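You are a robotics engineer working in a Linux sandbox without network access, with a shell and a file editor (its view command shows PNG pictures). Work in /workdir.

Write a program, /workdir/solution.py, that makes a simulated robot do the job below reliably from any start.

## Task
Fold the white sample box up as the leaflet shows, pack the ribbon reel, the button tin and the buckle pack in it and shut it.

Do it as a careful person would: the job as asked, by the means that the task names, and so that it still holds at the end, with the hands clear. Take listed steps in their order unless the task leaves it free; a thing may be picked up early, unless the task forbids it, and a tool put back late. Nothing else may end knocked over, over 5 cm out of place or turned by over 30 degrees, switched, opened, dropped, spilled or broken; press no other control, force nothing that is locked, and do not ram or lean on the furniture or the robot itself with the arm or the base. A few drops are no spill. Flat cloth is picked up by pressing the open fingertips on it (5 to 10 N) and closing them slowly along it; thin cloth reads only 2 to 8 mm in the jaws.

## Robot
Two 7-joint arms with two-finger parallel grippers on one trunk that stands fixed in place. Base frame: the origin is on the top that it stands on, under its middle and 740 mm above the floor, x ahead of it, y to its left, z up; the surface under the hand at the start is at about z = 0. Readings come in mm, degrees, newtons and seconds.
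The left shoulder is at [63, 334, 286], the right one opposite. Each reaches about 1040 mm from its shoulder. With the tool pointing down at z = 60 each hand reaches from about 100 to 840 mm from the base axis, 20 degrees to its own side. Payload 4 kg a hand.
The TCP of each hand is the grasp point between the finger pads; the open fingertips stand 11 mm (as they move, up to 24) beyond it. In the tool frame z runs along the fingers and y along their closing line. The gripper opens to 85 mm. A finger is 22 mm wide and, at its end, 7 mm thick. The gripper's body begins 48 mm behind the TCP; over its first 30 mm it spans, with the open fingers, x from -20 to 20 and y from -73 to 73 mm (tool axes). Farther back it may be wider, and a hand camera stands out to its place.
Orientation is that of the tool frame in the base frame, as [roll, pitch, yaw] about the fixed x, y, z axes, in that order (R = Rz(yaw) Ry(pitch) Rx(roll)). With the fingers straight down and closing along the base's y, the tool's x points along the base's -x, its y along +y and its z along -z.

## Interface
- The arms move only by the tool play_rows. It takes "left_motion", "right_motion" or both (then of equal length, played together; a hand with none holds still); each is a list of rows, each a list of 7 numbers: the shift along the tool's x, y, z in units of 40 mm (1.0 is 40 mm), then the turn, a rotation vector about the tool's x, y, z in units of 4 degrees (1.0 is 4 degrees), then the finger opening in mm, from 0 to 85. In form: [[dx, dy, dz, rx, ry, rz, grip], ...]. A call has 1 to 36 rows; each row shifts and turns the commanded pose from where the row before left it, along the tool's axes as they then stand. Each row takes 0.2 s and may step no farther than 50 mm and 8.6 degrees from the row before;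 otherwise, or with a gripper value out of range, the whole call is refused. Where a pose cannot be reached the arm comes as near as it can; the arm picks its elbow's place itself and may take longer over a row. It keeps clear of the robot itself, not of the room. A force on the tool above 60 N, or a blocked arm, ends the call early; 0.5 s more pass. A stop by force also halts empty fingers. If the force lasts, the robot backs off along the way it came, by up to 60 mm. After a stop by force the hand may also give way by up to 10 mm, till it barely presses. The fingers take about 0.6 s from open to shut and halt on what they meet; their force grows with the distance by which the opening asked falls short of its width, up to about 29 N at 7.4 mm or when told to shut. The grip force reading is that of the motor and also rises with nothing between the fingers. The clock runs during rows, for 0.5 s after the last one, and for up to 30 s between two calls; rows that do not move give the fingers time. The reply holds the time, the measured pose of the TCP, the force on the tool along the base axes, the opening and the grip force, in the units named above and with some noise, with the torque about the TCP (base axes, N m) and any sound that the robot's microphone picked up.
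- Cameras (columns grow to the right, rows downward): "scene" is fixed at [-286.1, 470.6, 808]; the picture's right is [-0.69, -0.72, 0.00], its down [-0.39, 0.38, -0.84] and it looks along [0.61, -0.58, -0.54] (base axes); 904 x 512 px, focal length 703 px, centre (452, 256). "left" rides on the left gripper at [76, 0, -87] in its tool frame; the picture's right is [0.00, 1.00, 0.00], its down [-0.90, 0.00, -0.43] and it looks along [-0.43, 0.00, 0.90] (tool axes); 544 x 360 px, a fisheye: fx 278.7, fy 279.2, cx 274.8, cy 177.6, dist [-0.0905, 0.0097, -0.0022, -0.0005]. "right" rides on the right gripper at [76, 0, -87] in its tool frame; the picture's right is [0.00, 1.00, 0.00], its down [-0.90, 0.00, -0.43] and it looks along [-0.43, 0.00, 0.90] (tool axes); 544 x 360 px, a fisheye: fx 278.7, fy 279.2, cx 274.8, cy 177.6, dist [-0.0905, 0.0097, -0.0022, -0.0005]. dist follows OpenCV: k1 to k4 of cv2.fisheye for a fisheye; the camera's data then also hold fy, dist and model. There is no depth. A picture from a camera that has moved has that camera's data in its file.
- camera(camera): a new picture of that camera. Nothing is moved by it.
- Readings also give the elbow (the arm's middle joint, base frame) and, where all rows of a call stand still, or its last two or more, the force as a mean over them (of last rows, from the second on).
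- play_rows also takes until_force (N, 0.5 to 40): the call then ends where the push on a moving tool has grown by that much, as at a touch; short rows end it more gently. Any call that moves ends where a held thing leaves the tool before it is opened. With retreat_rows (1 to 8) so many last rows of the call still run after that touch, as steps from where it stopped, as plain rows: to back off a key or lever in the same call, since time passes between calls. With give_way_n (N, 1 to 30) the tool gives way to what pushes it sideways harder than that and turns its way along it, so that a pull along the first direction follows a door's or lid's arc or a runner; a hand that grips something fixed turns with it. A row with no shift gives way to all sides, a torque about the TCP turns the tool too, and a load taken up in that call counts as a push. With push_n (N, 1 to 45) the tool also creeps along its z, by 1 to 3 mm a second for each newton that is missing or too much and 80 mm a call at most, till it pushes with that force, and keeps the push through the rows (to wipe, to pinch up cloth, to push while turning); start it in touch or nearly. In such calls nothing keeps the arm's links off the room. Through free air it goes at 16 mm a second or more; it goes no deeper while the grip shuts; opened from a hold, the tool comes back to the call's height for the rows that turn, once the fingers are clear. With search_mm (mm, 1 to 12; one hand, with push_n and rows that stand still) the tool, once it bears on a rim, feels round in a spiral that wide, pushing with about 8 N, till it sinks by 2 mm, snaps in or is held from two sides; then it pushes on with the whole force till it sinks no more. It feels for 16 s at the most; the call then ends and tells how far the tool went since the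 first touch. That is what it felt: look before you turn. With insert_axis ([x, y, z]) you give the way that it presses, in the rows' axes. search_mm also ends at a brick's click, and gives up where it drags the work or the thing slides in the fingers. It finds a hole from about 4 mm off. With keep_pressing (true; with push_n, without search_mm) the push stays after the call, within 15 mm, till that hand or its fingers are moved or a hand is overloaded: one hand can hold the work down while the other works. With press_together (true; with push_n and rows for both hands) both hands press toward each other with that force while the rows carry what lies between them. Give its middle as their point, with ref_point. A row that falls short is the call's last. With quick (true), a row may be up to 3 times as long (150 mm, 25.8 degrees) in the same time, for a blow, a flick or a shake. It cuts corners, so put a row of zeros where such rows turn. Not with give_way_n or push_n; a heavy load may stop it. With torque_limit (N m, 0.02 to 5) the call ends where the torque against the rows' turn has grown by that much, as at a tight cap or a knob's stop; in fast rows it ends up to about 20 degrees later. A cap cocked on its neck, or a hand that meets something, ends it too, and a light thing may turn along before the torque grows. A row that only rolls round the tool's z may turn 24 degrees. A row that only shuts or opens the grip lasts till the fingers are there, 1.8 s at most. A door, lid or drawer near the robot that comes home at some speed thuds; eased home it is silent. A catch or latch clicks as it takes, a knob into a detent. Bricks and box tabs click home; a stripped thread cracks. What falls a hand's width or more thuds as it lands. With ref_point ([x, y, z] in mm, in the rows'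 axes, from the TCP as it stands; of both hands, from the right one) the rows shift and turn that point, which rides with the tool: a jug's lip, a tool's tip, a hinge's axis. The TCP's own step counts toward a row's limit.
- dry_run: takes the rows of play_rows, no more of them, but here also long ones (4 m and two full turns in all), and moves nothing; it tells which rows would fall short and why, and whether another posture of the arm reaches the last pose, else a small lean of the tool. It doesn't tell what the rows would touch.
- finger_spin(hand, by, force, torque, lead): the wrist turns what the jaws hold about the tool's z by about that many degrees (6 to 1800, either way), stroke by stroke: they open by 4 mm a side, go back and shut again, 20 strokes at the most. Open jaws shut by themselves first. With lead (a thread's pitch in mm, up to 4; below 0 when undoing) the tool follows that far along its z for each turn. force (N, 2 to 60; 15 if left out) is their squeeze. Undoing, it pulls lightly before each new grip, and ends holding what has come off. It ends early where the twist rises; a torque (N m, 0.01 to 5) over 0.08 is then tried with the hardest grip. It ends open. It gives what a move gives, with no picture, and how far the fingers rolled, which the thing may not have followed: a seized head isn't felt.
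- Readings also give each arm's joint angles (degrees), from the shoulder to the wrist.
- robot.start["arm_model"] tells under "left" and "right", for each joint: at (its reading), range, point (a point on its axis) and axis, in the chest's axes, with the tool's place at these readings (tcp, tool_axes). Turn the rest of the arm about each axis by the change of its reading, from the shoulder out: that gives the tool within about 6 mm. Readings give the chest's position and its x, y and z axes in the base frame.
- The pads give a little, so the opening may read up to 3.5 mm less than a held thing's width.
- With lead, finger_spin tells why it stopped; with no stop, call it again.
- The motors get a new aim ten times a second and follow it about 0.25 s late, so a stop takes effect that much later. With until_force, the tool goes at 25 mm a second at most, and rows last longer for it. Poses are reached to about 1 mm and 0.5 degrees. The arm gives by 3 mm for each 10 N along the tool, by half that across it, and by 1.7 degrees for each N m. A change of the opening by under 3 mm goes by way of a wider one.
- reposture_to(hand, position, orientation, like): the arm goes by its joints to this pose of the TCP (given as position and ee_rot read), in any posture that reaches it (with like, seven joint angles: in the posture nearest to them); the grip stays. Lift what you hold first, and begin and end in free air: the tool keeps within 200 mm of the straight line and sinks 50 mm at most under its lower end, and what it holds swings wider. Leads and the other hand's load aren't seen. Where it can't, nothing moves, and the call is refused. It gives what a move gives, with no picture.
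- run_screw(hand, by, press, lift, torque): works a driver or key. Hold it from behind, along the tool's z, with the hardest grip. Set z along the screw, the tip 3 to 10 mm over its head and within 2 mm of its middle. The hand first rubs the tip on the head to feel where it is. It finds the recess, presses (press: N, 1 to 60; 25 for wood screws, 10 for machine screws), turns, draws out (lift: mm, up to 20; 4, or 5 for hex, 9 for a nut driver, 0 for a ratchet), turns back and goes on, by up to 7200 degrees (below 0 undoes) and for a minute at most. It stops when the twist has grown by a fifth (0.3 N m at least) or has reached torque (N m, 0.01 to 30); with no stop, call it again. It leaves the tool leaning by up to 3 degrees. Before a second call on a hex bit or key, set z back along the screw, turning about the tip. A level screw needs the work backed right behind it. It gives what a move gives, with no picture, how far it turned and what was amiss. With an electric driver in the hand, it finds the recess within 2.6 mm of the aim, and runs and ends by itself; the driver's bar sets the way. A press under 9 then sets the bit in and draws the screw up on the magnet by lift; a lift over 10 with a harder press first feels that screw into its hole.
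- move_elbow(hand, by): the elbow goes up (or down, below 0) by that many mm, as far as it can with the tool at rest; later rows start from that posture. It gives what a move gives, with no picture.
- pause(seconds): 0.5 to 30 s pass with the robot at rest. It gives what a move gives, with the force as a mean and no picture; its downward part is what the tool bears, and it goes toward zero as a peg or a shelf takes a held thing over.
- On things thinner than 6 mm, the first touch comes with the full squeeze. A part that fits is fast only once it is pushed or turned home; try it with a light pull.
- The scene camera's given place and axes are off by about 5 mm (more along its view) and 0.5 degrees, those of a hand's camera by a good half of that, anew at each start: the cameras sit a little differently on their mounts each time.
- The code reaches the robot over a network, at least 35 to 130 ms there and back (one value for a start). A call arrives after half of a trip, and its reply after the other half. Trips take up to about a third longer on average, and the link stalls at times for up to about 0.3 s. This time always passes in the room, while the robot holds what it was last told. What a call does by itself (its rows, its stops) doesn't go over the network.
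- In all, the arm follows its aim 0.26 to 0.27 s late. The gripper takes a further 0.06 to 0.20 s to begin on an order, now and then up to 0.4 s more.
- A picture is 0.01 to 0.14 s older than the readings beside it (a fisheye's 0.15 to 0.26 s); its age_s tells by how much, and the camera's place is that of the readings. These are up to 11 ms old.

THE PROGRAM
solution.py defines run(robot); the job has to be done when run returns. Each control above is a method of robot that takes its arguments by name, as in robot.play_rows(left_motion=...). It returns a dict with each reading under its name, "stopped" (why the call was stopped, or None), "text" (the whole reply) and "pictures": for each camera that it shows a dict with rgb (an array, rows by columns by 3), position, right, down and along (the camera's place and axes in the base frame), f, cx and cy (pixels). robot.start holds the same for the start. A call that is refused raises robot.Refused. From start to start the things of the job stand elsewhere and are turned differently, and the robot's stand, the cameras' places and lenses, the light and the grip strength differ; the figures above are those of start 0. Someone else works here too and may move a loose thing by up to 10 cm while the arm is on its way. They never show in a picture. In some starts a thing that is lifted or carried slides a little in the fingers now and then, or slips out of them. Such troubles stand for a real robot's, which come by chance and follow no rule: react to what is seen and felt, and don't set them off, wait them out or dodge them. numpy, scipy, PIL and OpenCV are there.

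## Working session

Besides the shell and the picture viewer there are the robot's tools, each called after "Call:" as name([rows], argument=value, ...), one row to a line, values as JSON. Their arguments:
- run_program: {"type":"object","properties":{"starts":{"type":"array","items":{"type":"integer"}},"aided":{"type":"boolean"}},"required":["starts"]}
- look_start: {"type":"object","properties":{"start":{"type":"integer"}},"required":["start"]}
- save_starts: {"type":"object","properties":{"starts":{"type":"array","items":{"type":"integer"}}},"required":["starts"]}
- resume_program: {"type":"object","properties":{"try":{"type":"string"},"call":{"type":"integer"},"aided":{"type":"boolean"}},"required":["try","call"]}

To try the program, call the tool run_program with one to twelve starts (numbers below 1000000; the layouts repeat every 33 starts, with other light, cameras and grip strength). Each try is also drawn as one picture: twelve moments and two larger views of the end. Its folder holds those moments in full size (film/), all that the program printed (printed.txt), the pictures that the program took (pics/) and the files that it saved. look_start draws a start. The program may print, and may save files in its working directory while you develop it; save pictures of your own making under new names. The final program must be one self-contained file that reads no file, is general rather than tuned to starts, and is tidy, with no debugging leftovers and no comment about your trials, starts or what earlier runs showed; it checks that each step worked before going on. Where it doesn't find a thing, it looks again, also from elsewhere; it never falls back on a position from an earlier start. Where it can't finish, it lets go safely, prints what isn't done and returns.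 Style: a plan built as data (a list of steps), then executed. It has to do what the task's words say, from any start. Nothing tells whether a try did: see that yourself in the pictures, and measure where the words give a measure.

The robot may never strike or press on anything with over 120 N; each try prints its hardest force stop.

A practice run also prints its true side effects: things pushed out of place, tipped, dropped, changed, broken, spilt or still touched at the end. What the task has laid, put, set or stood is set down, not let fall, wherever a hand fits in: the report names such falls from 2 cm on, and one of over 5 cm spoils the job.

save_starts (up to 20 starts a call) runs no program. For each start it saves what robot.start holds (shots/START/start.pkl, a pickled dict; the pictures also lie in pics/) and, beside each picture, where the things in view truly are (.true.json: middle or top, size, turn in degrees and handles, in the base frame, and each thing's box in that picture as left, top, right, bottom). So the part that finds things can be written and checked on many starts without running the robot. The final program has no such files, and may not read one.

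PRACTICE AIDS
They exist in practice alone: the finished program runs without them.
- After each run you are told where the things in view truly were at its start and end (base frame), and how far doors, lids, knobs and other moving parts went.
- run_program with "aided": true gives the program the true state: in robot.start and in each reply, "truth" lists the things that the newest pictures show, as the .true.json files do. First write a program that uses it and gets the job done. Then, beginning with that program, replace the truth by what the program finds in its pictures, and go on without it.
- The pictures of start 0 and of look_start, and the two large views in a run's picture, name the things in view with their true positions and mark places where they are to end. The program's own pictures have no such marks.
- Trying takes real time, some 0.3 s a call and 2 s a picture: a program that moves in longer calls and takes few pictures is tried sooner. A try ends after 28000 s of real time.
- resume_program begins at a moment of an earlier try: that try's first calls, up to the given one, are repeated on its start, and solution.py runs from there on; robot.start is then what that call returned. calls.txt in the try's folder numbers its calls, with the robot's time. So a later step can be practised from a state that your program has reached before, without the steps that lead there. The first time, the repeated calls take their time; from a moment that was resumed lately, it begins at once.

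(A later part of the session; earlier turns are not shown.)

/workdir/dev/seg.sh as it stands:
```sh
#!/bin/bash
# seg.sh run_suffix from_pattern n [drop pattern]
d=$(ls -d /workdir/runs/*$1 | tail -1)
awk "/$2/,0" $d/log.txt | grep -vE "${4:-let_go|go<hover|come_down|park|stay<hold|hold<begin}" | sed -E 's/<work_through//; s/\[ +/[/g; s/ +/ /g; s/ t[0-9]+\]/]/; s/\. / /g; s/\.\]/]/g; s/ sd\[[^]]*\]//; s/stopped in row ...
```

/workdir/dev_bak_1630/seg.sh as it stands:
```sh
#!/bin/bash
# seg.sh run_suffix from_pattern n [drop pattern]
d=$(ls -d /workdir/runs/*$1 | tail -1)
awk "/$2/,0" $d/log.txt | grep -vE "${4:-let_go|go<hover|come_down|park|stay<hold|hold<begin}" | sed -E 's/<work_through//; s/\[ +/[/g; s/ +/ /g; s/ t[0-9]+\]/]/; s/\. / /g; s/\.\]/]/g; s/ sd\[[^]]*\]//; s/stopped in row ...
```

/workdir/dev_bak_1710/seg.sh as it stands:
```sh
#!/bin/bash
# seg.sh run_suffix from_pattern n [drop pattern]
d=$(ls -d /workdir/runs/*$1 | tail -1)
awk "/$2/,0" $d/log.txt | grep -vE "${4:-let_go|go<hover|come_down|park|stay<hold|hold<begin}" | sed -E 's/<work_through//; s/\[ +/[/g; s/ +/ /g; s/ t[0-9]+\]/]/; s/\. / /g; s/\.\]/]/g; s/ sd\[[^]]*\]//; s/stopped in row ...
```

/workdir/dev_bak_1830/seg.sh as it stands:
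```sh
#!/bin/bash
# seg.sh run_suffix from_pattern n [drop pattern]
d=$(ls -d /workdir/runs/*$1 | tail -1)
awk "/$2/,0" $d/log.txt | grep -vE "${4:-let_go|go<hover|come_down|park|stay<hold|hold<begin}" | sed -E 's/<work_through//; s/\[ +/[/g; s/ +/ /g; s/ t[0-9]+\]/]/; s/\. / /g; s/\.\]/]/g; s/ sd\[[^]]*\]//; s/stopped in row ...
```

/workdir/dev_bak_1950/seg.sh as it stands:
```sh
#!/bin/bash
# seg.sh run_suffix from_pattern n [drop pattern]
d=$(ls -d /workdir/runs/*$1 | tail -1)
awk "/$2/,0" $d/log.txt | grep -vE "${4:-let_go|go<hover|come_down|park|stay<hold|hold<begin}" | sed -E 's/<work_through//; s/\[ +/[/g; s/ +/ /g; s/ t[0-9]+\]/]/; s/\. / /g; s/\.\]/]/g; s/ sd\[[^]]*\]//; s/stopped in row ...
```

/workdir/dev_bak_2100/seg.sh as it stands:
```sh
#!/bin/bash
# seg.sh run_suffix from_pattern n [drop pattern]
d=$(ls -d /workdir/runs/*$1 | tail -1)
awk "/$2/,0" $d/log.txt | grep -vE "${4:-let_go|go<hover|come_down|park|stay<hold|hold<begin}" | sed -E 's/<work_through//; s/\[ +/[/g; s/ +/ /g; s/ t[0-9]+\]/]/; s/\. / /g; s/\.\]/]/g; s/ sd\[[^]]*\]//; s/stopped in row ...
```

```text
truly, at the start (base frame, mm): white sample box middle [342.0, 368.0, 2.0], turned 135.0 degrees; ribbon reel middle [604.0, 579.0, 19.0], turned 21.0 degrees; white sample box inside top [341.0, 367.0, 3.0], turned 135.0 degrees; button tin middle [574.0, 658.0, 18.0], turned 21.0 degrees; buckle pack middle [539.0, 750.0, 18.0], turned 21.0 degrees; sample box leaflet middle [543.0, 127.0, 133.0], turned -119.0 degrees; white sample box left lid wing middle [263.0, 132.0, 2.0], turned to 0.0 degrees (shut 90.0, open 0.0); white sample box left back ear middle [348.0, 203.0, 2.0], turned to 0.0 degrees (shut 90.0, open 0.0); white sample box right front ear middle [336.0, 534.0,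 2.0], turned to -0.0 degrees (shut 90.0, open 0.0); white sample box inner wall middle [462.0, 488.0, 2.0], turned to -0.0 degrees (shut 90.0, open 0.0); trimmings board middle [570.0, 668.0, 5.0], turned 21.0 degrees; white sample box wall top middle [442.0, 468.0, 2.0], turned to -0.0 degrees (shut 90.0, open 0.0); white sample box front wall middle [422.0, 447.0, 2.0], turned to -0.0 degrees (shut 90.0, open 0.0); white sample box left side middle [428.0, 282.0, 2.0], turned to 0.0 degrees (shut 90.0, open 0.0); white sample box lid middle [186.0, 214.0, 2.0], turned to 0.0 degrees (shut 90.0, open 0.0); white sample box back wall middle [262.0, 289.0, 2.0], turned to -0.0 degrees (shut 90.0, open 0.0)
truly, at the end (base frame, mm): trimmings board middle [570.0, 668.0, 5.0], turned 21.0 degrees; white sample box back wall middle [346.0, 354.0, 27.0], turned to 87.7 degrees (shut 90.0, open 0.0); white sample box wall top middle [273.0, 199.0, 52.0], turned to 93.1 degrees (shut 90.0, open 0.0); white sample box lid middle [311.0, 281.0, 49.0], turned to 94.6 degrees (shut 90.0, open 0.0); white sample box front wall middle [271.0, 196.0, 27.0], turned to 89.5 degrees (shut 90.0, open 0.0); white sample box right side middle [395.0, 234.0, 27.0], turned to 91.4 degrees (shut 90.0, open 0.0); white sample box left side middle [221.0, 315.0, 27.0], turned to 90.0 degrees (shut 90.0, open 0.0)
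truly, parts that move: white sample box left lid wing turns from 90 (shut) to 0 (open) degrees: 0 at the start, 0 to 166.4 on the way, 96.8 at the end; white sample box left back ear turns from 90 (shut) to 0 (open) degrees: 0 at the start, -73.7 to 155.5 on the way, 89.5 at the end; white sample box right front ear turns from 90 (shut) to 0 (open) degrees: -0 at the start, -73.4 to 141.3 on the way, 89.7 at the end; white sample box inner wall turns from 90 (shut) to 0 (open) degrees: -0 at the start, -1.6 to 109.1 on the way, 86.1 at the end; white sample box wall top turns from 90 (shut) to 0 (open) degrees: -0 at the start, -0 to 97 on the way, 93.1 at the end; white sample box front wall turns from 90 (shut) to 0 (open) degrees: -0 at the start, -0 to 90.6 on the way, 89.5 at the end; white sample box left side turns from 90 (shut) to 0 (open) degrees: 0 at the start, 0 to 159.5 on the way, 90 at the end; white sample box lid turns from 90 (shut) to 0 (open) degrees: 0 at the start, -1.7 to 94.6 on the way, 94.6 at the end
The box is folded, packed and shut.
calls 512 t777 cpu88 slides 1 maxerr 8.8 short 0

start 84: the program ran to its end; ended at 939 s after 677 calls; force stops 0; side effects: none; picture: runs/086_start84/film.png
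truly, at the start (base frame, mm): white sample box middle [198.0, -115.0, 2.0], turned -179.0 degrees; ribbon reel middle [88.0, 169.0, 19.0], turned -100.0 degrees; white sample box inside top [198.0, -117.0, 3.0], turned -179.0 degrees; button tin middle [172.0, 155.0, 18.0], turned -100.0 degrees; buckle pack middle [268.0, 138.0, 18.0], turned -100.0 degrees; sample box leaflet middle [472.0, -141.0, 133.0], turned -97.0 degrees; teal t-shirt middle [528.0, 304.0, 36.0]; sample basket middle [520.0, 300.0, 30.0], turned -90.0 degrees; white sample box left side middle [321.0, -112.0, 2.0], turned to 0.0 degrees (shut 90.0, open 0.0); white sample box left back ear middle [323.0, -224.0, 2.0], turned to 0.0 degrees (shut 90.0, open 0.0); white sample box left front ear middle [318.0, 0.0, 2.0], turned to -0.0 degrees (shut 90.0, open 0.0); trimmings board middle [181.0, 153.0, 5.0], turned -100.0 degrees; white sample box left lid wing middle [315.0, -335.0, 2.0], turned to 0.0 degrees (shut 90.0, open 0.0); white sample box inner wall middle [195.0, 55.0, 2.0], turned to -0.0 degrees (shut 90.0, open 0.0); white sample box back wall middle [201.0, -227.0, 2.0], turned to -0.0 degrees (shut 90.0, open 0.0); white sample box wall top middle [195.0, 26.0, 2.0], turned to -0.0 degrees (shut 90.0, open 0.0)
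truly, at the end (base frame, mm): white sample box middle [227.0, -326.0, 2.0], turned 15.0 degrees; white sample box back wall middle [204.0, -241.0, 27.0], turned to 87.7 degrees (shut 90.0, open 0.0); white sample box lid middle [225.0, -319.0, 49.0], turned to 94.6 degrees (shut 90.0, open 0.0); white sample box right side middle [320.0, -301.0, 27.0], turned to 90.0 degrees (shut 90.0, open 0.0); sample box leaflet middle [472.0, -141.0, 133.0], turned -97.0 degrees; white sample box wall top middle [248.0, -407.0, 53.0], turned to 89.7 degrees (shut 90.0, open 0.0); white sample box left side middle [133.0, -351.0, 27.0], turned to 90.0 degrees (shut 90.0, open 0.0); white sample box lid flap middle [246.0, -399.0, 25.0], turned to 85.1 degrees (shut 90.0, open 0.0); white sample box inner wall middle [247.0, -403.0, 27.0], turned to 89.5 degrees (shut 90.0, open 0.0); white sample box front wall middle [249.0, -410.0, 27.0], turned to 89.4 degrees (shut 90.0, open 0.0); trimmings board middle [181.0, 153.0, 5.0], turned -100.0 degrees
truly, parts that move: white sample box left side turns from 90 (shut) to 0 (open) degrees: 0 at the start, 0 to 159.2 on the way, 90 at the end; white sample box left back ear turns from 90 (shut) to 0 (open) degrees: 0 at the start, -73 to 150.9 on the way, 89.5 at the end; white sample box left front ear turns from 90 (shut) to 0 (open) degrees: -0 at the start, -73 to 144.3 on the way, 89.6 at the end; white sample box left lid wing turns from 90 (shut) to 0 (open) degrees: 0 at the start, 0 to 168.3 on the way, 97.9 at the end; white sample box inner wall turns from 90 (shut) to 0 (open) degrees: -0 at the start, -0.2 to 109.7 on the way, 89.5 at the end; white sample box back wall turns from 90 (shut) to 0 (open) degrees: -0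 at the start, -0.4 to 90.5 on the way, 87.7 at the end; white sample box wall top turns from 90 (shut) to 0 (open) degrees: -0 at the start, -0 to 96.8 on the way, 89.7 at the end; white sample box front wall turns from 90 (shut) to 0 (open) degrees: -0 at the start, -0 to 89.9 on the way, 89.4 at the end
The box is folded, packed and shut.
calls 677 t939 cpu76 slides 4 maxerr 4.1 short 0

start 85: the program ran to its end; ended at 831 s after 548 calls; force stops 0; side effects: none; picture: runs/086_start85/film.png
truly, at the start (base frame, mm): white sample box middle [265.0, 145.0, 2.0], turned -5.0 degrees; ribbon reel middle [53.0, -144.0, 19.0], turned -110.0 degrees; white sample box inside top [265.0, 146.0, 3.0], turned -5.0 degrees; button tin middle [133.0, -173.0, 18.0], turned -110.0 degrees; buckle pack middle [226.0, -206.0, 18.0], turned -110.0 degrees; white sample box right side middle [386.0, 134.0, 2.0], turned to -0.0 degrees (shut 90.0, open 0.0); white sample box right front ear middle [376.0, 22.0, 2.0], turned to -0.0 degrees (shut 90.0, open 0.0); white sample box right back ear middle [396.0, 245.0, 2.0], turned to 0.0 degrees (shut 90.0, open 0.0); white sample box front wall middle [254.0, 33.0, 2.0], turned to -0.0 degrees (shut 90.0, open 0.0); white sample box wall top middle [252.0, 4.0, 2.0], turned to -0.0 degrees (shut 90.0, open 0.0); white sample box inner wall middle [249.0, -24.0, 2.0], turned to -0.0 degrees (shut 90.0, open 0.0); white sample box back wall middle [275.0, 257.0, 2.0], turned to -0.0 degrees (shut 90.0, open 0.0); trimmings board middle [143.0, -176.0, 5.0], turned -110.0 degrees; white sample box right lid wing middle [396.0, 356.0, 2.0], turned to 0.0 degrees (shut 90.0, open 0.0)
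truly, at the end (base frame, mm): white sample box middle [291.0, 324.0, 2.0], turned 164.0 degrees; white sample box wall top middle [314.0, 405.0, 52.0], turned to 92.5 degrees (shut 90.0, open 0.0); white sample box front wall middle [315.0, 408.0, 27.0], turned to 89.5 degrees (shut 90.0, open 0.0); white sample box inner wall middle [313.0, 401.0, 27.0], turned to 86.7 degrees (shut 90.0, open 0.0); white sample box lid flap middle [312.0, 397.0, 25.0], turned to 85.1 degrees (shut 90.0, open 0.0); white sample box lid middle [289.0, 317.0, 49.0], turned to 94.6 degrees (shut 90.0, open 0.0); white sample box right side middle [198.0, 350.0, 27.0], turned to 89.9 degrees (shut 90.0, open 0.0); white sample box left lid wing middle [376.0, 296.0, 29.0], turned to 98.8 degrees (shut 90.0, open 0.0); white sample box left side middle [384.0, 298.0, 27.0], turned to 90.0 degrees (shut 90.0, open 0.0); white sample box back wall middle [268.0, 240.0, 27.0], turned to 87.7 degrees (shut 90.0, open 0.0)
truly, parts that move: white sample box right side turns from 90 (shut) to 0 (open) degrees: -0 at the start, -0 to 159.5 on the way, 89.9 at the end; white sample box right front ear turns from 90 (shut) to 0 (open) degrees: -0 at the start, -73.8 to 146.9 on the way, 89.6 at the end; white sample box right back ear turns from 90 (shut) to 0 (open) degrees: 0 at the start, -73.7 to 152.6 on the way, 89.5 at the end; white sample box front wall turns from 90 (shut) to 0 (open) degrees: -0 at the start, -0.1 to 89.9 on the way, 89.5 at the end; white sample box wall top turns from 90 (shut) to 0 (open) degrees: -0 at the start, -0 to 97 on the way, 92.5 at the end; white sample box inner wall turns from 90 (shut) to 0 (open) degrees: -0 at the start, -1.6 to 109.3 on the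 way, 86.7 at the end; white sample box back wall turns from 90 (shut) to 0 (open) degrees: -0 at the start, -0.2 to 90.6 on the way, 87.7 at the end; white sample box right lid wing turns from 90 (shut) to 0 (open) degrees: 0 at the start, 0 to 166.3 on the way, 96.9 at the end
The box is folded, packed and shut.
calls 548 t831 cpu95 slides 2 maxerr 1.7 short 0

start 89: the program ran to its end; ended at 820 s after 552 calls; force stops 0; side effects: none; picture: runs/086_start89/film.png
truly, at the start (base frame, mm): white sample box middle [242.0, 109.0, 2.0], turned 16.0 degrees; ribbon reel middle [250.0, -190.0, 19.0], turned 87.0 degrees; white sample box inside top [242.0, 110.0, 3.0], turned 16.0 degrees; button tin middle [165.0, -185.0, 18.0], turned 87.0 degrees; buckle pack middle [67.0, -179.0, 18.0], turned 87.0 degrees; white sample box right front ear middle [391.0, 35.0, 2.0], turned to -0.0 degrees (shut 90.0, open 0.0); white sample box wall top middle [282.0, -27.0, 2.0], turned to -0.0 degrees (shut 90.0, open 0.0); white sample box front wall middle [274.0, 1.0, 2.0], turned to -0.0 degrees (shut 90.0, open 0.0); white sample box inner wall middle [290.0, -54.0, 2.0], turned to -0.0 degrees (shut 90.0, open 0.0); white sample box right side middle [360.0, 143.0, 2.0], turned to 0.0 degrees (shut 90.0, open 0.0); white sample box left front ear middle [156.0, -33.0, 2.0], turned to -0.0 degrees (shut 90.0, open 0.0); white sample box right back ear middle [328.0, 250.0, 2.0], turned to 0.0 degrees (shut 90.0, open 0.0); white sample box left side middle [125.0, 75.0, 2.0], turned to 0.0 degrees (shut 90.0, open 0.0); white sample box back wall middle [211.0, 217.0, 2.0], turned to -0.0 degrees (shut 90.0, open 0.0); trimmings board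 middle [155.0, -184.0, 5.0], turned 87.0 degrees; white sample box left back ear middle [94.0, 182.0, 2.0], turned to 0.0 degrees (shut 90.0, open 0.0)
truly, at the end (base frame, mm): white sample box middle [305.0, 317.0, 2.0], turned 168.0 degrees; white sample box wall top middle [322.0, 399.0, 53.0], turned to 90.6 degrees (shut 90.0, open 0.0); white sample box front wall middle [323.0, 402.0, 27.0], turned to 89.4 degrees (shut 90.0, open 0.0); white sample box inner wall middle [321.0, 395.0, 27.0], turned to 88.6 degrees (shut 90.0, open 0.0); white sample box lid flap middle [320.0, 390.0, 25.0], turned to 85.1 degrees (shut 90.0, open 0.0); white sample box back wall middle [287.0, 231.0, 27.0], turned to 87.7 degrees (shut 90.0, open 0.0); white sample box lid middle [304.0, 310.0, 49.0], turned to 94.6 degrees (shut 90.0, open 0.0); white sample box left side middle [400.0, 297.0, 27.0], turned to 89.9 degrees (shut 90.0, open 0.0); white sample box right side middle [211.0, 336.0, 27.0], turned to 89.9 degrees (shut 90.0, open 0.0)
truly, parts that move: white sample box right front ear turns from 90 (shut) to 0 (open) degrees: -0 at the start, -74.3 to 142.7 on the way, 89.6 at the end; white sample box wall top turns from 90 (shut) to 0 (open) degrees: -0 at the start, -0 to 97.2 on the way, 90.6 at the end; white sample box front wall turns from 90 (shut) to 0 (open) degrees: -0 at the start, -0.1 to 90.1 on the way, 89.4 at the end; white sample box inner wall turns from 90 (shut) to 0 (open) degrees: -0 at the start, -1.6 to 110.1 on the way, 88.6 at the end; white sample box right side turns from 90 (shut) to 0 (open) degrees: 0 at the start, 0 to 159.7 on the way, 89.9 at the end; white sample box left front ear turns from 90 (shut) to 0 (open)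 degrees: -0 at the start, -76.3 to 145.9 on the way, 89.6 at the end; white sample box right back ear turns from 90 (shut) to 0 (open) degrees: 0 at the start, -74.3 to 154.7 on the way, 89.5 at the end; white sample box left side turns from 90 (shut) to 0 (open) degrees: 0 at the start, 0 to 160.3 on the way, 89.9 at the end
The box is folded, packed and shut.
calls 552 t820 cpu92 slides 2 maxerr 3.5 short 0

start 90: the program ran to its end; ended at 788 s after 545 calls; force stops 0; side effects: none; picture: runs/086_start90/film.png
truly, at the start (base frame, mm): white sample box middle [313.0, 445.0, 2.0], turned 142.0 degrees; ribbon reel middle [729.0, 587.0, 19.0], turned 49.0 degrees; white sample box inside top [312.0, 443.0, 3.0], turned 142.0 degrees; button tin middle [665.0, 643.0, 18.0], turned 49.0 degrees; buckle pack middle [591.0, 707.0, 18.0], turned 49.0 degrees; white sample box inner wall middle [417.0, 578.0, 2.0], turned to -0.0 degrees (shut 90.0, open 0.0); white sample box left front ear middle [478.0, 458.0, 2.0], turned to -0.0 degrees (shut 90.0, open 0.0); white sample box wall top middle [400.0, 556.0, 2.0], turned to -0.0 degrees (shut 90.0, open 0.0); white sample box front wall middle [382.0, 533.0, 2.0], turned to -0.0 degrees (shut 90.0, open 0.0); white sample box left side middle [409.0, 370.0, 2.0], turned to 0.0 degrees (shut 90.0, open 0.0); trimmings board middle [658.0, 649.0, 5.0], turned 49.0 degrees; white sample box right front ear middle [286.0, 608.0, 2.0], turned to -0.0 degrees (shut 90.0, open 0.0); sample box leaflet middle [580.0, 182.0, 133.0], turned -131.0 degrees; white sample box left lid wing middle [264.0, 200.0, 2.0], turned to 0.0 degrees (shut 90.0, open 0.0); white sample box right side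 middle [217.0, 520.0, 2.0], turned to 0.0 degrees (shut 90.0, open 0.0); white sample box left back ear middle [340.0, 282.0, 2.0], turned to 0.0 degrees (shut 90.0, open 0.0)
truly, at the end (base frame, mm): white sample box middle [287.0, 189.0, 2.0], turned -27.0 degrees; sample box leaflet middle [580.0, 182.0, 133.0], turned -131.0 degrees; white sample box wall top middle [249.0, 114.0, 52.0], turned to 92.9 degrees (shut 90.0, open 0.0); white sample box back wall middle [326.0, 267.0, 27.0], turned to 87.7 degrees (shut 90.0, open 0.0); white sample box lid middle [290.0, 195.0, 49.0], turned to 94.6 degrees (shut 90.0, open 0.0); white sample box right lid wing middle [369.0, 152.0, 29.0], turned to 96.6 degrees (shut 90.0, open 0.0); white sample box right side middle [373.0, 145.0, 27.0], turned to 90.0 degrees (shut 90.0, open 0.0); white sample box front wall middle [247.0, 111.0, 27.0], turned to 89.5 degrees (shut 90.0, open 0.0); white sample box inner wall middle [251.0, 117.0, 27.0], turned to 86.3 degrees (shut 90.0, open 0.0); white sample box left side middle [200.0, 232.0, 27.0], turned to 90.0 degrees (shut 90.0, open 0.0); white sample box left lid wing middle [209.0, 233.0, 29.0], turned to 97.4 degrees (shut 90.0, open 0.0); checked neckerchief middle [228.0, -255.0, 21.0]
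truly, parts that move: white sample box inner wall turns from 90 (shut) to 0 (open) degrees: -0 at the start, -1.6 to 108.1 on the way, 86.3 at the end; white sample box left front ear turns from 90 (shut) to 0 (open) degrees: -0 at the start, -73.4 to 147.8 on the way, 89.6 at the end; white sample box wall top turns from 90 (shut) to 0 (open) degrees: -0 at the start, -0 to 97.7 on the way, 92.9 at the end; white sample box front wall turns from 90 (shut) to 0 (open) degrees: -0 at the start, -0 to 90.6 on the way, 89.5 at the end; white sample box left side turns from 90 (shut) to 0 (open) degrees: 0 at the start, 0 to 159.4 on the way, 90 at the end; white sample box right front ear turns from 90 (shut) to 0 (open) degrees: -0 at the start, -72.7 to 146.6 on the way, 89.6 at the end; white sample box left lid wing turns from 90 (shut) to 0 (open) degrees: 0 at the start, 0 to 167 on the way, 97.4 at the end; white sample box right side turns from 90 (shut) to 0 (open) degrees: 0 at the start, 0 to 159.2 on the way, 90 at the end
The box is folded, packed and shut.
calls 545 t788 cpu82 slides 2 maxerr 3.2 short 0

start 94: the program ran to its end; ended at 775 s after 518 calls; force stops 0; side effects: none; picture: runs/086_start94/film.png
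truly, at the start (base frame, mm): white sample box middle [499.0, -244.0, 2.0], turned 6.0 degrees; ribbon reel middle [789.0, -525.0, 19.0], turned 122.0 degrees; white sample box inside top [499.0, -242.0, 3.0], turned 6.0 degrees; button tin middle [716.0, -570.0, 18.0], turned 122.0 degrees; buckle pack middle [633.0, -622.0, 18.0], turned 122.0 degrees; sample box leaflet middle [279.0, -593.0, 133.0], turned 136.0 degrees; white sample box right lid wing middle [587.0, -11.0, 2.0], turned to 0.0 degrees (shut 90.0, open 0.0); white sample box lid middle [476.0, -26.0, 2.0], turned to -0.0 degrees (shut 90.0, open 0.0); white sample box back wall middle [487.0, -133.0, 2.0], turned to -0.0 degrees (shut 90.0, open 0.0); white sample box right back ear middle [608.0, -120.0, 2.0], turned to 0.0 degrees (shut 90.0, open 0.0); white sample box inner wall middle [517.0, -413.0, 2.0], turned to -0.0 degrees (shut 90.0, open 0.0); white sample box wall top middle [514.0, -385.0, 2.0], turned to -0.0 degrees (shut 90.0, open 0.0); white sample box lid flap middle [465.0, 76.0, 2.0], turned to 0.0 degrees (shut 90.0, open 0.0); white sample box left lid wing middle [364.0, -35.0, 2.0], turned to 0.0 degrees (shut 90.0, open 0.0); white sample box right side middle [620.0, -231.0, 2.0], turned to 0.0 degrees (shut 90.0, open 0.0); white sample box left back ear middle [366.0, -146.0, 2.0], turned to 0.0 degrees (shut 90.0, open 0.0)
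truly, at the end (base frame, mm): white sample box middle [429.0, -182.0, 2.0], turned -151.0 degrees; white sample box wall top middle [389.0, -109.0, 52.0], turned to 92.8 degrees (shut 90.0, open 0.0); white sample box back wall middle [471.0, -259.0, 27.0], turned to 87.7 degrees (shut 90.0, open 0.0); white sample box lid middle [432.0, -188.0, 49.0], turned to 94.6 degrees (shut 90.0, open 0.0); white sample box front wall middle [388.0, -106.0, 27.0], turned to 89.5 degrees (shut 90.0, open 0.0); white sample box inner wall middle [391.0, -112.0, 27.0], turned to 86.5 degrees (shut 90.0, open 0.0); white sample box left side middle [514.0, -136.0, 27.0], turned to 89.9 degrees (shut 90.0, open 0.0); white sample box right side middle [344.0, -228.0, 27.0], turned to 89.9 degrees (shut 90.0, open 0.0); sample box leaflet middle [279.0, -593.0, 133.0], turned 136.0 degrees; trimmings board middle [708.0, -575.0, 5.0], turned 122.0 degrees
truly, parts that move: white sample box right lid wing turns from 90 (shut) to 0 (open) degrees: 0 at the start, 0 to 168 on the way, 98.1 at the end; white sample box lid turns from 90 (shut) to 0 (open) degrees: -0 at the start, -0.4 to 94.6 on the way, 94.6 at the end; white sample box back wall turns from 90 (shut) to 0 (open) degrees: -0 at the start, -0.3 to 90.5 on the way, 87.7 at the end; white sample box right back ear turns from 90 (shut) to 0 (open) degrees: 0 at the start, -69.4 to 157.2 on the way, 89.5 at the end; white sample box inner wall turns from 90 (shut) to 0 (open) degrees: -0 at the start, -1.6 to 108.6 on the way, 86.5 at the end; white sample box wall top turns from 90 (shut) to 0 (open) degrees: -0 at the start, -0 to 97.2 on the way, 92.8 at the end; white sample box lid flap turns from 90 (shut) to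 0 (open) degrees: 0 at the start, 0 to 114 on the way, 85 at the end; white sample box left lid wing turns from 90 (shut) to 0 (open) degrees: 0 at the start, 0 to 169 on the way, 97.9 at the end
The box is folded, packed and shut.
calls 518 t775 cpu100 slides 1 maxerr 2.9 short 1

start 95: the program ran to its end; ended at 720 s after 503 calls; force stops 0; side effects: none; picture: runs/086_start95/film.png
truly, at the start (base frame, mm): white sample box middle [521.0, -331.0, 2.0], turned 11.0 degrees; ribbon reel middle [684.0, -570.0, 19.0], turned -46.0 degrees; white sample box inside top [520.0, -329.0, 3.0], turned 11.0 degrees; button tin middle [745.0, -511.0, 18.0], turned -46.0 degrees; buckle pack middle [815.0, -442.0, 18.0], turned -46.0 degrees; sample box leaflet middle [279.0, -523.0, 133.0], turned 118.0 degrees; white sample box left front ear middle [423.0, -465.0, 2.0], turned to -0.0 degrees (shut 90.0, open 0.0); white sample box inner wall middle [553.0, -497.0, 2.0], turned to -0.0 degrees (shut 90.0, open 0.0); white sample box wall top middle [548.0, -469.0, 2.0], turned to -0.0 degrees (shut 90.0, open 0.0); white sample box lid middle [479.0, -116.0, 2.0], turned to -0.0 degrees (shut 90.0, open 0.0); white sample box lid flap middle [459.0, -15.0, 2.0], turned to 0.0 degrees (shut 90.0, open 0.0); white sample box front wall middle [542.0, -441.0, 2.0], turned to -0.0 degrees (shut 90.0, open 0.0); white sample box left lid wing middle [368.0, -134.0, 2.0], turned to 0.0 degrees (shut 90.0, open 0.0); teal t-shirt middle [549.0, -871.0, 36.0]; white sample box right lid wing middle [588.0, -91.0, 2.0], turned to 0.0 degrees (shut 90.0, open 0.0); white sample box back wall middle [499.0, -221.0, 2.0], turned to -0.0 degrees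 (shut 90.0, open 0.0)
truly, at the end (base frame, mm): white sample box middle [412.0, -173.0, 2.0], turned -153.0 degrees; ribbon reel middle [684.0, -570.0, 19.0], turned -46.0 degrees; white sample box inside top [413.0, -175.0, 3.0], turned -153.0 degrees; button tin middle [745.0, -511.0, 18.0], turned -46.0 degrees; buckle pack middle [815.0, -442.0, 18.0], turned -46.0 degrees; white sample box inner wall middle [369.0, -87.0, 58.0], turned to 72.2 degrees (shut 90.0, open 0.0); white sample box wall top middle [359.0, -67.0, 45.0], turned to 32.4 degrees (shut 90.0, open 0.0); white sample box front wall middle [366.0, -81.0, 22.0], turned to 51.1 degrees (shut 90.0, open 0.0); white sample box left front ear middle [434.0, -67.0, 27.0], turned to 87.4 degrees (shut 90.0, open 0.0); white sample box right front ear middle [311.0, -127.0, 29.0], turned to 83.4 degrees (shut 90.0, open 0.0); white sample box left back ear middle [511.0, -218.0, 27.0], turned to 88.0 degrees (shut 90.0, open 0.0); white sample box lid middle [511.0, -369.0, 2.0], turned to -0.3 degrees (shut 90.0, open 0.0); white sample box right back ear middle [388.0, -281.0, 29.0], turned to 86.0 degrees (shut 90.0, open 0.0); white sample box back wall middle [463.0, -273.0, 2.0], turned to 0.2 degrees (shut 90.0, open 0.0); white sample box left lid wing middle [612.0, -322.0, 2.0], turned to 0.0 degrees (shut 90.0, open 0.0); white sample box lid flap middle [557.0, -460.0, 2.0], turned to 0.1 degrees (shut 90.0, open 0.0)
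truly, parts that move: white sample box left front ear turns from 90 (shut) to 0 (open) degrees: -0 at the start, -69.6 to 142.8 on the way, 87.4 at the end; white sample box inner wall turns from 90 (shut) to 0 (open) degrees: -0 at the start, -1.6 to 122.7 on the way, 72.2 at the end; white sample box wall top turns from 90 (shut) to 0 (open) degrees: -0 at the start, -0 to 57.9 on the way, 32.4 at the end; white sample box lid turns from 90 (shut) to 0 (open) degrees: -0 at the start, -0.6 to 0.2 on the way, -0.3 at the end; white sample box lid flap turns from 90 (shut) to 0 (open) degrees: 0 at the start, 0 to 0.1 on the way, 0.1 at the end; white sample box front wall turns from 90 (shut) to 0 (open) degrees: -0 at the start, -0 to 91.2 on the way, 51.1 at the end; white sample box left lid wing turns from 90 (shut) to 0 (open) degrees: 0 at the start, 0 to 0 on the way, 0 at the end; white sample box right lid wing turns from 90 (shut) to 0 (open) degrees: 0 at the start, 0 to 0.1 on the way, 0 at the end
Stopped: the front has not stayed where it should.  Not done: lock: front, fold: left wing, fold: right wing, fold: flap, swing up: back, stand up: back, pack: ribbon reel, pack: button tin, pack: buckle pack, shut: lid.
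calls 503 t720 cpu93 slides 1 maxerr 2.7 short 0; 261:frontlo:the front has not stayed where it should; 309:frontlo:the front has not stayed where it should; 354:frontlo:the front has not stayed where it should; 402:frontlo:the front has not stayed where it should; 450:frontlo:the front has not stayed where it should; 498:frontlo:the front has not stayed where it should

start 96: the program ran to its end; ended at 901 s after 613 calls; force stops 0; side effects: none; picture: runs/086_start96/film.png
truly, at the start (base frame, mm): white sample box middle [214.0, 146.0, 2.0], turned 10.0 degrees; ribbon reel middle [234.0, -208.0, 19.0], turned 88.0 degrees; white sample box inside top [213.0, 147.0, 3.0], turned 10.0 degrees; button tin middle [149.0, -204.0, 18.0], turned 88.0 degrees; buckle pack middle [51.0, -200.0, 18.0], turned 88.0 degrees; white sample box right front ear middle [353.0, 56.0, 2.0], turned to -0.0 degrees (shut 90.0, open 0.0); white sample box right side middle [334.0, 167.0, 2.0], turned to 0.0 degrees (shut 90.0, open 0.0); white sample box right back ear middle [315.0, 277.0, 2.0], turned to 0.0 degrees (shut 90.0, open 0.0); white sample box front wall middle [233.0, 35.0, 2.0], turned to -0.0 degrees (shut 90.0, open 0.0); white sample box wall top middle [238.0, 7.0, 2.0], turned to -0.0 degrees (shut 90.0, open 0.0); white sample box inner wall middle [243.0, -21.0, 2.0], turned to -0.0 degrees (shut 90.0, open 0.0); white sample box back wall middle [194.0, 256.0, 2.0], turned to -0.0 degrees (shut 90.0, open 0.0); white sample box right lid wing middle [285.0, 384.0, 2.0], turned to 0.0 degrees (shut 90.0, open 0.0)
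truly, at the end (base frame, mm): white sample box right lid wing middle [163.0, 7.0, 29.0], turned to 96.7 degrees (shut 90.0, open 0.0); white sample box right side middle [156.0, 3.0, 27.0], turned to 89.9 degrees (shut 90.0, open 0.0); white sample box lid middle [212.0, 82.0, 49.0], turned to 94.6 degrees (shut 90.0, open 0.0); white sample box wall top middle [135.0, 129.0, 52.0], turned to 92.3 degrees (shut 90.0, open 0.0); white sample box left lid wing middle [257.0, 159.0, 29.0], turned to 97.3 degrees (shut 90.0, open 0.0); white sample box left side middle [256.0, 168.0, 27.0], turned to 89.8 degrees (shut 90.0, open 0.0); white sample box back wall middle [281.0, 40.0, 27.0], turned to 87.7 degrees (shut 90.0, open 0.0); white sample box inner wall middle [138.0, 127.0, 27.0], turned to 86.9 degrees (shut 90.0, open 0.0); white sample box lid flap middle [142.0, 125.0, 25.0], turned to 85.1 degrees (shut 90.0, open 0.0); white sample box front wall middle [132.0, 131.0, 27.0], turned to 89.5 degrees (shut 90.0, open 0.0); trimmings board middle [139.0, -204.0, 5.0], turned 88.0 degrees; sample box leaflet middle [-235.0, 111.0, 133.0], turned 103.0 degrees
truly, parts that move: white sample box right front ear turns from 90 (shut) to 0 (open) degrees: -0 at the start, -71.8 to 145.5 on the way, 89.6 at the end; white sample box right side turns from 90 (shut) to 0 (open) degrees: 0 at the start, 0 to 158.9 on the way, 89.9 at the end; white sample box right back ear turns from 90 (shut) to 0 (open) degrees: 0 at the start, -71.8 to 155.7 on the way, 89.5 at the end; white sample box front wall turns from 90 (shut) to 0 (open) degrees: -0 at the start, -0 to 90.6 on the way, 89.5 at the end; white sample box wall top turns from 90 (shut) to 0 (open) degrees: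 -0 at the start, -0 to 96.8 on the way, 92.3 at the end; white sample box inner wall turns from 90 (shut) to 0 (open) degrees: -0 at the start, -0 to 109.8 on the way, 86.9 at the end; white sample box back wall turns from 90 (shut) to 0 (open) degrees: -0 at the start, -0.4 to 90.5 on the way, 87.7 at the end; white sample box right lid wing turns from 90 (shut) to 0 (open) degrees: 0 at the start, 0 to 166.4 on the way, 96.7 at the end
The box is folded, packed and shut.
calls 613 t901 cpu87 slides 3 maxerr 2.4 short 0; 472:rrpa:the fingers don't get round the ribbon r

start 98: the program ran to its end; ended at 838 s after 583 calls; force stops 0; side effects: none; picture: runs/086_start98/film.png
truly, at the start (base frame, mm): white sample box middle [577.0, -276.0, 2.0], turned 34.0 degrees; ribbon reel middle [806.0, -451.0, 19.0], turned 130.0 degrees; white sample box inside top [576.0, -274.0, 3.0], turned 34.0 degrees; button tin middle [741.0, -506.0, 18.0], turned 130.0 degrees; buckle pack middle [666.0, -569.0, 18.0], turned 130.0 degrees; white sample box lid flap middle [399.0, -7.0, 2.0], turned to 0.0 degrees (shut 90.0, open 0.0); white sample box lid middle [456.0, -93.0, 2.0], turned to -0.0 degrees (shut 90.0, open 0.0); white sample box left lid wing middle [360.0, -152.0, 2.0], turned to 0.0 degrees (shut 90.0, open 0.0); sample box leaflet middle [315.0, -514.0, 133.0], turned 146.0 degrees; white sample box right lid wing middle [547.0, -28.0, 2.0], turned to 0.0 degrees (shut 90.0, open 0.0); white sample box back wall middle [515.0, -182.0, 2.0], turned to -0.0 degrees (shut 90.0, open 0.0); white sample box left back ear middle [413.0, -250.0, 2.0], turned to 0.0 degrees (shut 90.0, open 0.0); white sample box right back ear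 middle [617.0, -115.0, 2.0], turned to 0.0 degrees (shut 90.0, open 0.0); white sample box left front ear middle [537.0, -437.0, 2.0], turned to -0.0 degrees (shut 90.0, open 0.0); teal t-shirt middle [549.0, -871.0, 36.0]; white sample box left side middle [475.0, -343.0, 2.0], turned to 0.0 degrees (shut 90.0, open 0.0)
truly, at the end (base frame, mm): white sample box middle [503.0, -247.0, 2.0], turned 51.0 degrees; sample box leaflet middle [315.0, -514.0, 133.0], turned 146.0 degrees; white sample box left lid wing middle [443.0, -314.0, 29.0], turned to 98.3 degrees (shut 90.0, open 0.0); white sample box left side middle [442.0, -323.0, 27.0], turned to 89.8 degrees (shut 90.0, open 0.0); white sample box lid middle [497.0, -243.0, 49.0], turned to 94.6 degrees (shut 90.0, open 0.0); white sample box wall top middle [568.0, -300.0, 53.0], turned to 86.7 degrees (shut 90.0, open 0.0); white sample box back wall middle [434.0, -192.0, 27.0], turned to 87.7 degrees (shut 90.0, open 0.0); white sample box inner wall middle [565.0, -297.0, 28.0], turned to 92.5 degrees (shut 90.0, open 0.0); white sample box front wall middle [570.0, -302.0, 27.0], turned to 89.4 degrees (shut 90.0, open 0.0)
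truly, parts that move: white sample box lid flap turns from 90 (shut) to 0 (open) degrees: 0 at the start, 0 to 113.1 on the way, 85.1 at the end; white sample box lid turns from 90 (shut) to 0 (open) degrees: -0 at the start, -0.5 to 94.6 on the way, 94.6 at the end; white sample box left lid wing turns from 90 (shut) to 0 (open) degrees: 0 at the start, 0 to 169.8 on the way, 98.3 at the end; white sample box right lid wing turns from 90 (shut) to 0 (open) degrees: 0 at the start, 0 to 169 on the way, 98.6 at the end; white sample box back wall turns from 90 (shut) to 0 (open) degrees: -0 at the start, -0.2 to 90.5 on the way, 87.7 at the end; white sample box left back ear turns from 90 (shut) to 0 (open) degrees: 0 at the start, -75 to 156.6 on the way, 89.5 at the end; white sample box right back ear turns from 90 (shut) to 0 (open) degrees: 0 at the start, -74 to 152.3 on the way, 89.5 at the end; white sample box left front ear turns from 90 (shut) to 0 (open) degrees: -0 at the start, -75.1 to 144.9 on the way, 89.6 at the end
The box is folded, packed and shut.
calls 583 t838 cpu122 slides 1 maxerr 20.2 short 0; 251:frontlo:the tabs have not clicked in
```

```bash
cd /workdir; D='let_go|go<hover|stay<hold|hold<begin|reach<|<reach|raise_el|park|release|search|likeliest|come_down|travel'; W=190 dev/seg.sh 086_start95 "== curl" 70 "$D"
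```

```text
== curl: front at call 183, box [416.8 -177.4 -151.8]
 fit@190 share 0.86 n365 moved[-1.4 -0.5 -0 ] ERR[-0.7 2.1 0.2] 
 fit@202 share 0.82 n375 moved[0.6 -0.2 0 ] ERR[-0 0.9 0.2] 
 [204] move<begin L[0.3 -182 121.6] F[-0.1 -0.3 -0.7] g61 H38 | 
 [208] touch<lift_edge L[-1.3 -170.7 21.4] F[-0.2 -1.2 1 ] g61 H38 touch | 
 [209] lift_edge<curl L[-1.6 -162.2 20.9] F[-1.8 -6.2 2.3] g62 H38 | 
 [210] lift_edge<curl L[-1.7 -161.1 20.2] F[-2.5 -9.1 5.6] g63 H37 | 
 [211] lift_edge<curl L[-1.8 -160.8 20 ] F[-0.8 -12 5.3] g64 H38 | 
 [212] move<lift_edge L[-0.4 -116.6 103.3] F[-0 0.4 -0.7] g61 E61/48 H38 | inner=-2 top=7
 [213] pause<resisted L[-0.5 -116.7 103 ] F[-0.1 0.2 0 ] g61 E64/48 H38 | 
 [214] move<curl L[0.2 -180.8 152.2] F[0.1 -0.4 0.3] g61 H38 | 
 fit@217 share 0.82 n354 moved[0.4 -0.9 0.2] ERR[-0.6 1 0.4] 
 [220] touch<lift_edge L[1.3 -169.8 21.3] F[-0.5 0.6 -0.1] g61 H38 touch | 
 [221] lift_edge<curl L[0.7 -161.2 20.5] F[0.5 -7.3 5.1] g63 H37 | 
 [222] move<lift_edge L[0.9 -121 102.7] F[-0.5 -1.6 -1.4] g61 E61/49 H38 | inner=8 top=21 front=38
 [223] pause<resisted L[1.2 -121 102.9] F[-1 -1.4 -1 ] g61 E61/49 H38 | 
 [224] move<curl L[-2.1 -179.2 152.5] F[-0.8 0.9 -0.1] g61 H38 | inner=1 top=9 front=16
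 fit@227 share 0.75 n347 moved[0.1 0.4 -0 ] ERR[-0.5 1.5 0.4] 
 [228] move<curl L[1 -54.5 76.7] F[0.8 -3.5 11.6] g0 H38 | lfe=99 inner=54 top=46 front=91 ls=84 rfe=97 rs=83
 [229] pause<resisted L[1 -53.5 73.4] F[0 -2.4 8.6] g0 E63/48 H38 | lfe=97 inner=56 top=51
 [230] move<let_set L[0.6 -157.4 150.2] F[0.6 -1.5 0 ] g0 H39 | lfe=83 inner=30 top=25 front=50 rfe=82
 favours 0.95
 fit@233 share 0.83 n372 moved[0.3 0 -0.1] ERR[-0.2 1.5 0.3] top:51/25 inner:-2/30
== lock: front at call 233, box [416.8 -178.5 -151.7]
 fit@238 share 0.78 n409 moved[0.3 0.2 -0 ] ERR[0 1.7 0.3] top:51/25 inner:-1/30 rs:92/84
 [240] move<begin L[-1.6 -178.7 131.2] F[-0.5 -0.3 0.1] g50 H38 | 
 [241] lock L[1.6 -70.1 24.9] F[-0.7 2.2 0.5] g37 H38 | lfe=89 inner=97 top=48 front=88 ls=86 rfe=89 rs=86
 [242] lock L[0.4 -79.7 26.5] F[0.5 10.1 -0.7] g19 H38 | inner=116 top=52
 [243] close<lock L[0.5 -83.9 26.7] F[0.7 5.4 0.9] g10 H38 | inner=121 top=58 front=90 ls=88 rs=88
 [244] set_gap<lock L[0.7 -83.2 26.7] F[-0.2 1.7 0.8] g30 H38 | inner=115 top=50
 [245] lock L[-0.2 -87 77.8] F[-0 -0.9 -0.3] g29 H37 | inner=80 top=34 front=73 rfe=88 rs=86
 [246] move<lock L[0.5 -78.3 88 ] F[0 0.1 1.1] g0 H37 | lfe=86 inner=76 top=32 front=56 rfe=84
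 [247] touch<lock L[1.3 -77.8 82.6] F[0.8 -0.1 1.3] g0 H37 touch | inner=81 top=34
 [248] stay<lock L[0.7 -74.7 76.9] F[0.9 -1.6 16.6] g0 H37 | lfe=89 inner=87 ls=90 rfe=89 rs=90
 [249] lock L[1 -77.8 83.1] F[0.6 0 0.8] g0 H38 | inner=80 rfe=84 rs=85
 [250] move<lock L[-44 -80.4 89.1] F[-1 -0.2 0.8] g0 H37 | inner=75 top=32 front=54
 [251] touch<lock L[-44.5 -80.4 83 ] F[-1.3 -0.3 0 ] g0 H38 touch | inner=82 top=34
 [252] stay<lock L[-44.5 -77.2 77.2] F[1.8 -2.7 16.3] g0 H38 | inner=87 rfe=89 rs=90
 [253] lock L[-45.5 -79.9 84 ] F[-0.7 0.2 0.7] g0 H37 | inner=80 rfe=84 rs=85
 [254] move<lock L[44.8 -77.2 85.3] F[0.6 -0 0.5] g0 H38 | 
 [255] touch<lock L[44.7 -76.5 83.8] F[-0.2 0.1 0.5] g0 H38 touch | 
 [256] stay<lock L[44.6 -73.9 77.2] F[0.7 -1.1 16 ] g0 H38 | inner=87 front=56 rfe=88 rs=90
 [257] lock L[43.8 -76.6 83.5] F[-0.1 -1 1.3] g0 H38 | inner=81 front=54 rfe=84 rs=85
 [258] lock L[44.8 -77.1 121.9] F[-0.8 -0.8 0.1] g0 H38 | inner=66 top=29 front=51
 favours -0.93
!! lock: Trouble the front has not stayed where it should
 fit@270 share 0.84 n515 moved[-0.9 1 -0.1] ERR[0.1 1.7 0.2] top:53/29 inner:36/66
== lock: front at call 270, box [416.1 -177.3 -151.8]
 fit@274 share 0.75 n414 moved[-0.2 -0.1 0 ] ERR[-0 1.6 0.2] top:54/29 inner:35/66
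 fit@285 share 0.84 n387 moved[-0.2 0.2 0.1] ERR[-0.2 1.8 0.2] top:53/29 inner:35/66
 [287] move<begin L[1.9 -178.7 132.4] F[0.2 -0.9 0.1] g49 H38 | 
 [288] lock L[-0.4 -70 30.7] F[0.4 1.6 0.6] g36 H37 STOP row 12 (left hand): the held thing left the tool | inner=104 top=40 front=89 rfe=89
 [289] lock L[-0.6 -72.4 25.1] F[-0.3 2.8 1.9] g36 H38 | inner=107
 [290] lock L[-0.4 -81.9 26.9] F[0.8 6.8 1 ] g12 H37 | inner=123 top=53 front=90 rs=87
 [291] close<lock L[-0.4 -82.5 26.8] F[-0.6 7 0.5] g10 H37 | top=57
 [292] set_gap<lock L[-0.5 -82.1 27.4] F[-0.2 1.3 0.8] g31 H37 | inner=115 top=50
 [293] lock L[-0.3 -88.4 75.7] F[-0.5 -0.3 2 ] g30 H37 | inner=84 top=34 front=74
 [294] move<lock L[-0.4 -79.2 87.8] F[-0.1 -0.3 1 ] g0 E64/12 H37 | inner=72 top=31 front=62 rfe=86 rs=85
 [295] touch<lock L[0.3 -77.6 81.3] F[-0.2 -0.7 1.1] g0 H38 touch | inner=81 top=34
 [296] stay<lock L[0.5 -75.3 76.4] F[0.8 -2.9 16.7] g0 H37 | inner=85 top=36 rfe=88 rs=90
 [297] lock L[1.1 -77.2 83.2] F[-0.2 0.1 1.4] g0 E61/12 H37 | inner=79 top=34 front=58 rfe=85 rs=85
 [298] move<lock L[-45 -80.2 86.6] F[-0.7 -0.1 0.7] g0 H36 | inner=77 front=54
 [299] touch<lock L[-45.1 -79.8 82.9] F[0.3 0.3 -0.5] g0 H37 touch | inner=82
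 [300] stay<lock L[-44.9 -76.5 77.1] F[1.7 -1.8 16.2] g0 E62/12 H36 | inner=87 rfe=88 rs=90
 [301] lock L[-45.1 -80.2 83.7] F[0 0 0.5] g0 H36 | inner=80 front=52 rfe=84 rs=85
 [302] move<lock L[45.3 -80.5 87 ] F[0.3 0.2 0.5] g0 H38 | inner=77
 [303] touch<lock L[45.9 -79.8 82.6] F[-0.4 -0.1 0.1] g0 H37 touch | inner=82
 [304] stay<lock L[45.9 -76.5 77.2] F[0.9 -2.3 16.6] g0 H36 | inner=87 front=54 rfe=89 rs=90
 [305] lock L[46.6 -78.1 84.1] F[0.2 -0.1 0.2] g0 H37 | inner=80 front=52 rfe=84 rs=85
 [306] lock L[47.2 -79.7 124.7] F[0.6 -0.6 -0.6] g0 H37 | inner=70 top=30
```

```bash
cd /workdir && python3 tmp/cs.py | grep ^086
```

```text
086.77 50/51/2
086.79 50/49/1
086.81 50/48/1
086.83 50/36/14
086.84 49/48/1
086.85 49/51/1
086.89 50/50/1
086.90 50/48/1
086.94 50/48/1
086.95 50/25/30
086.96 50/50/2
086.98 50/50/2
```

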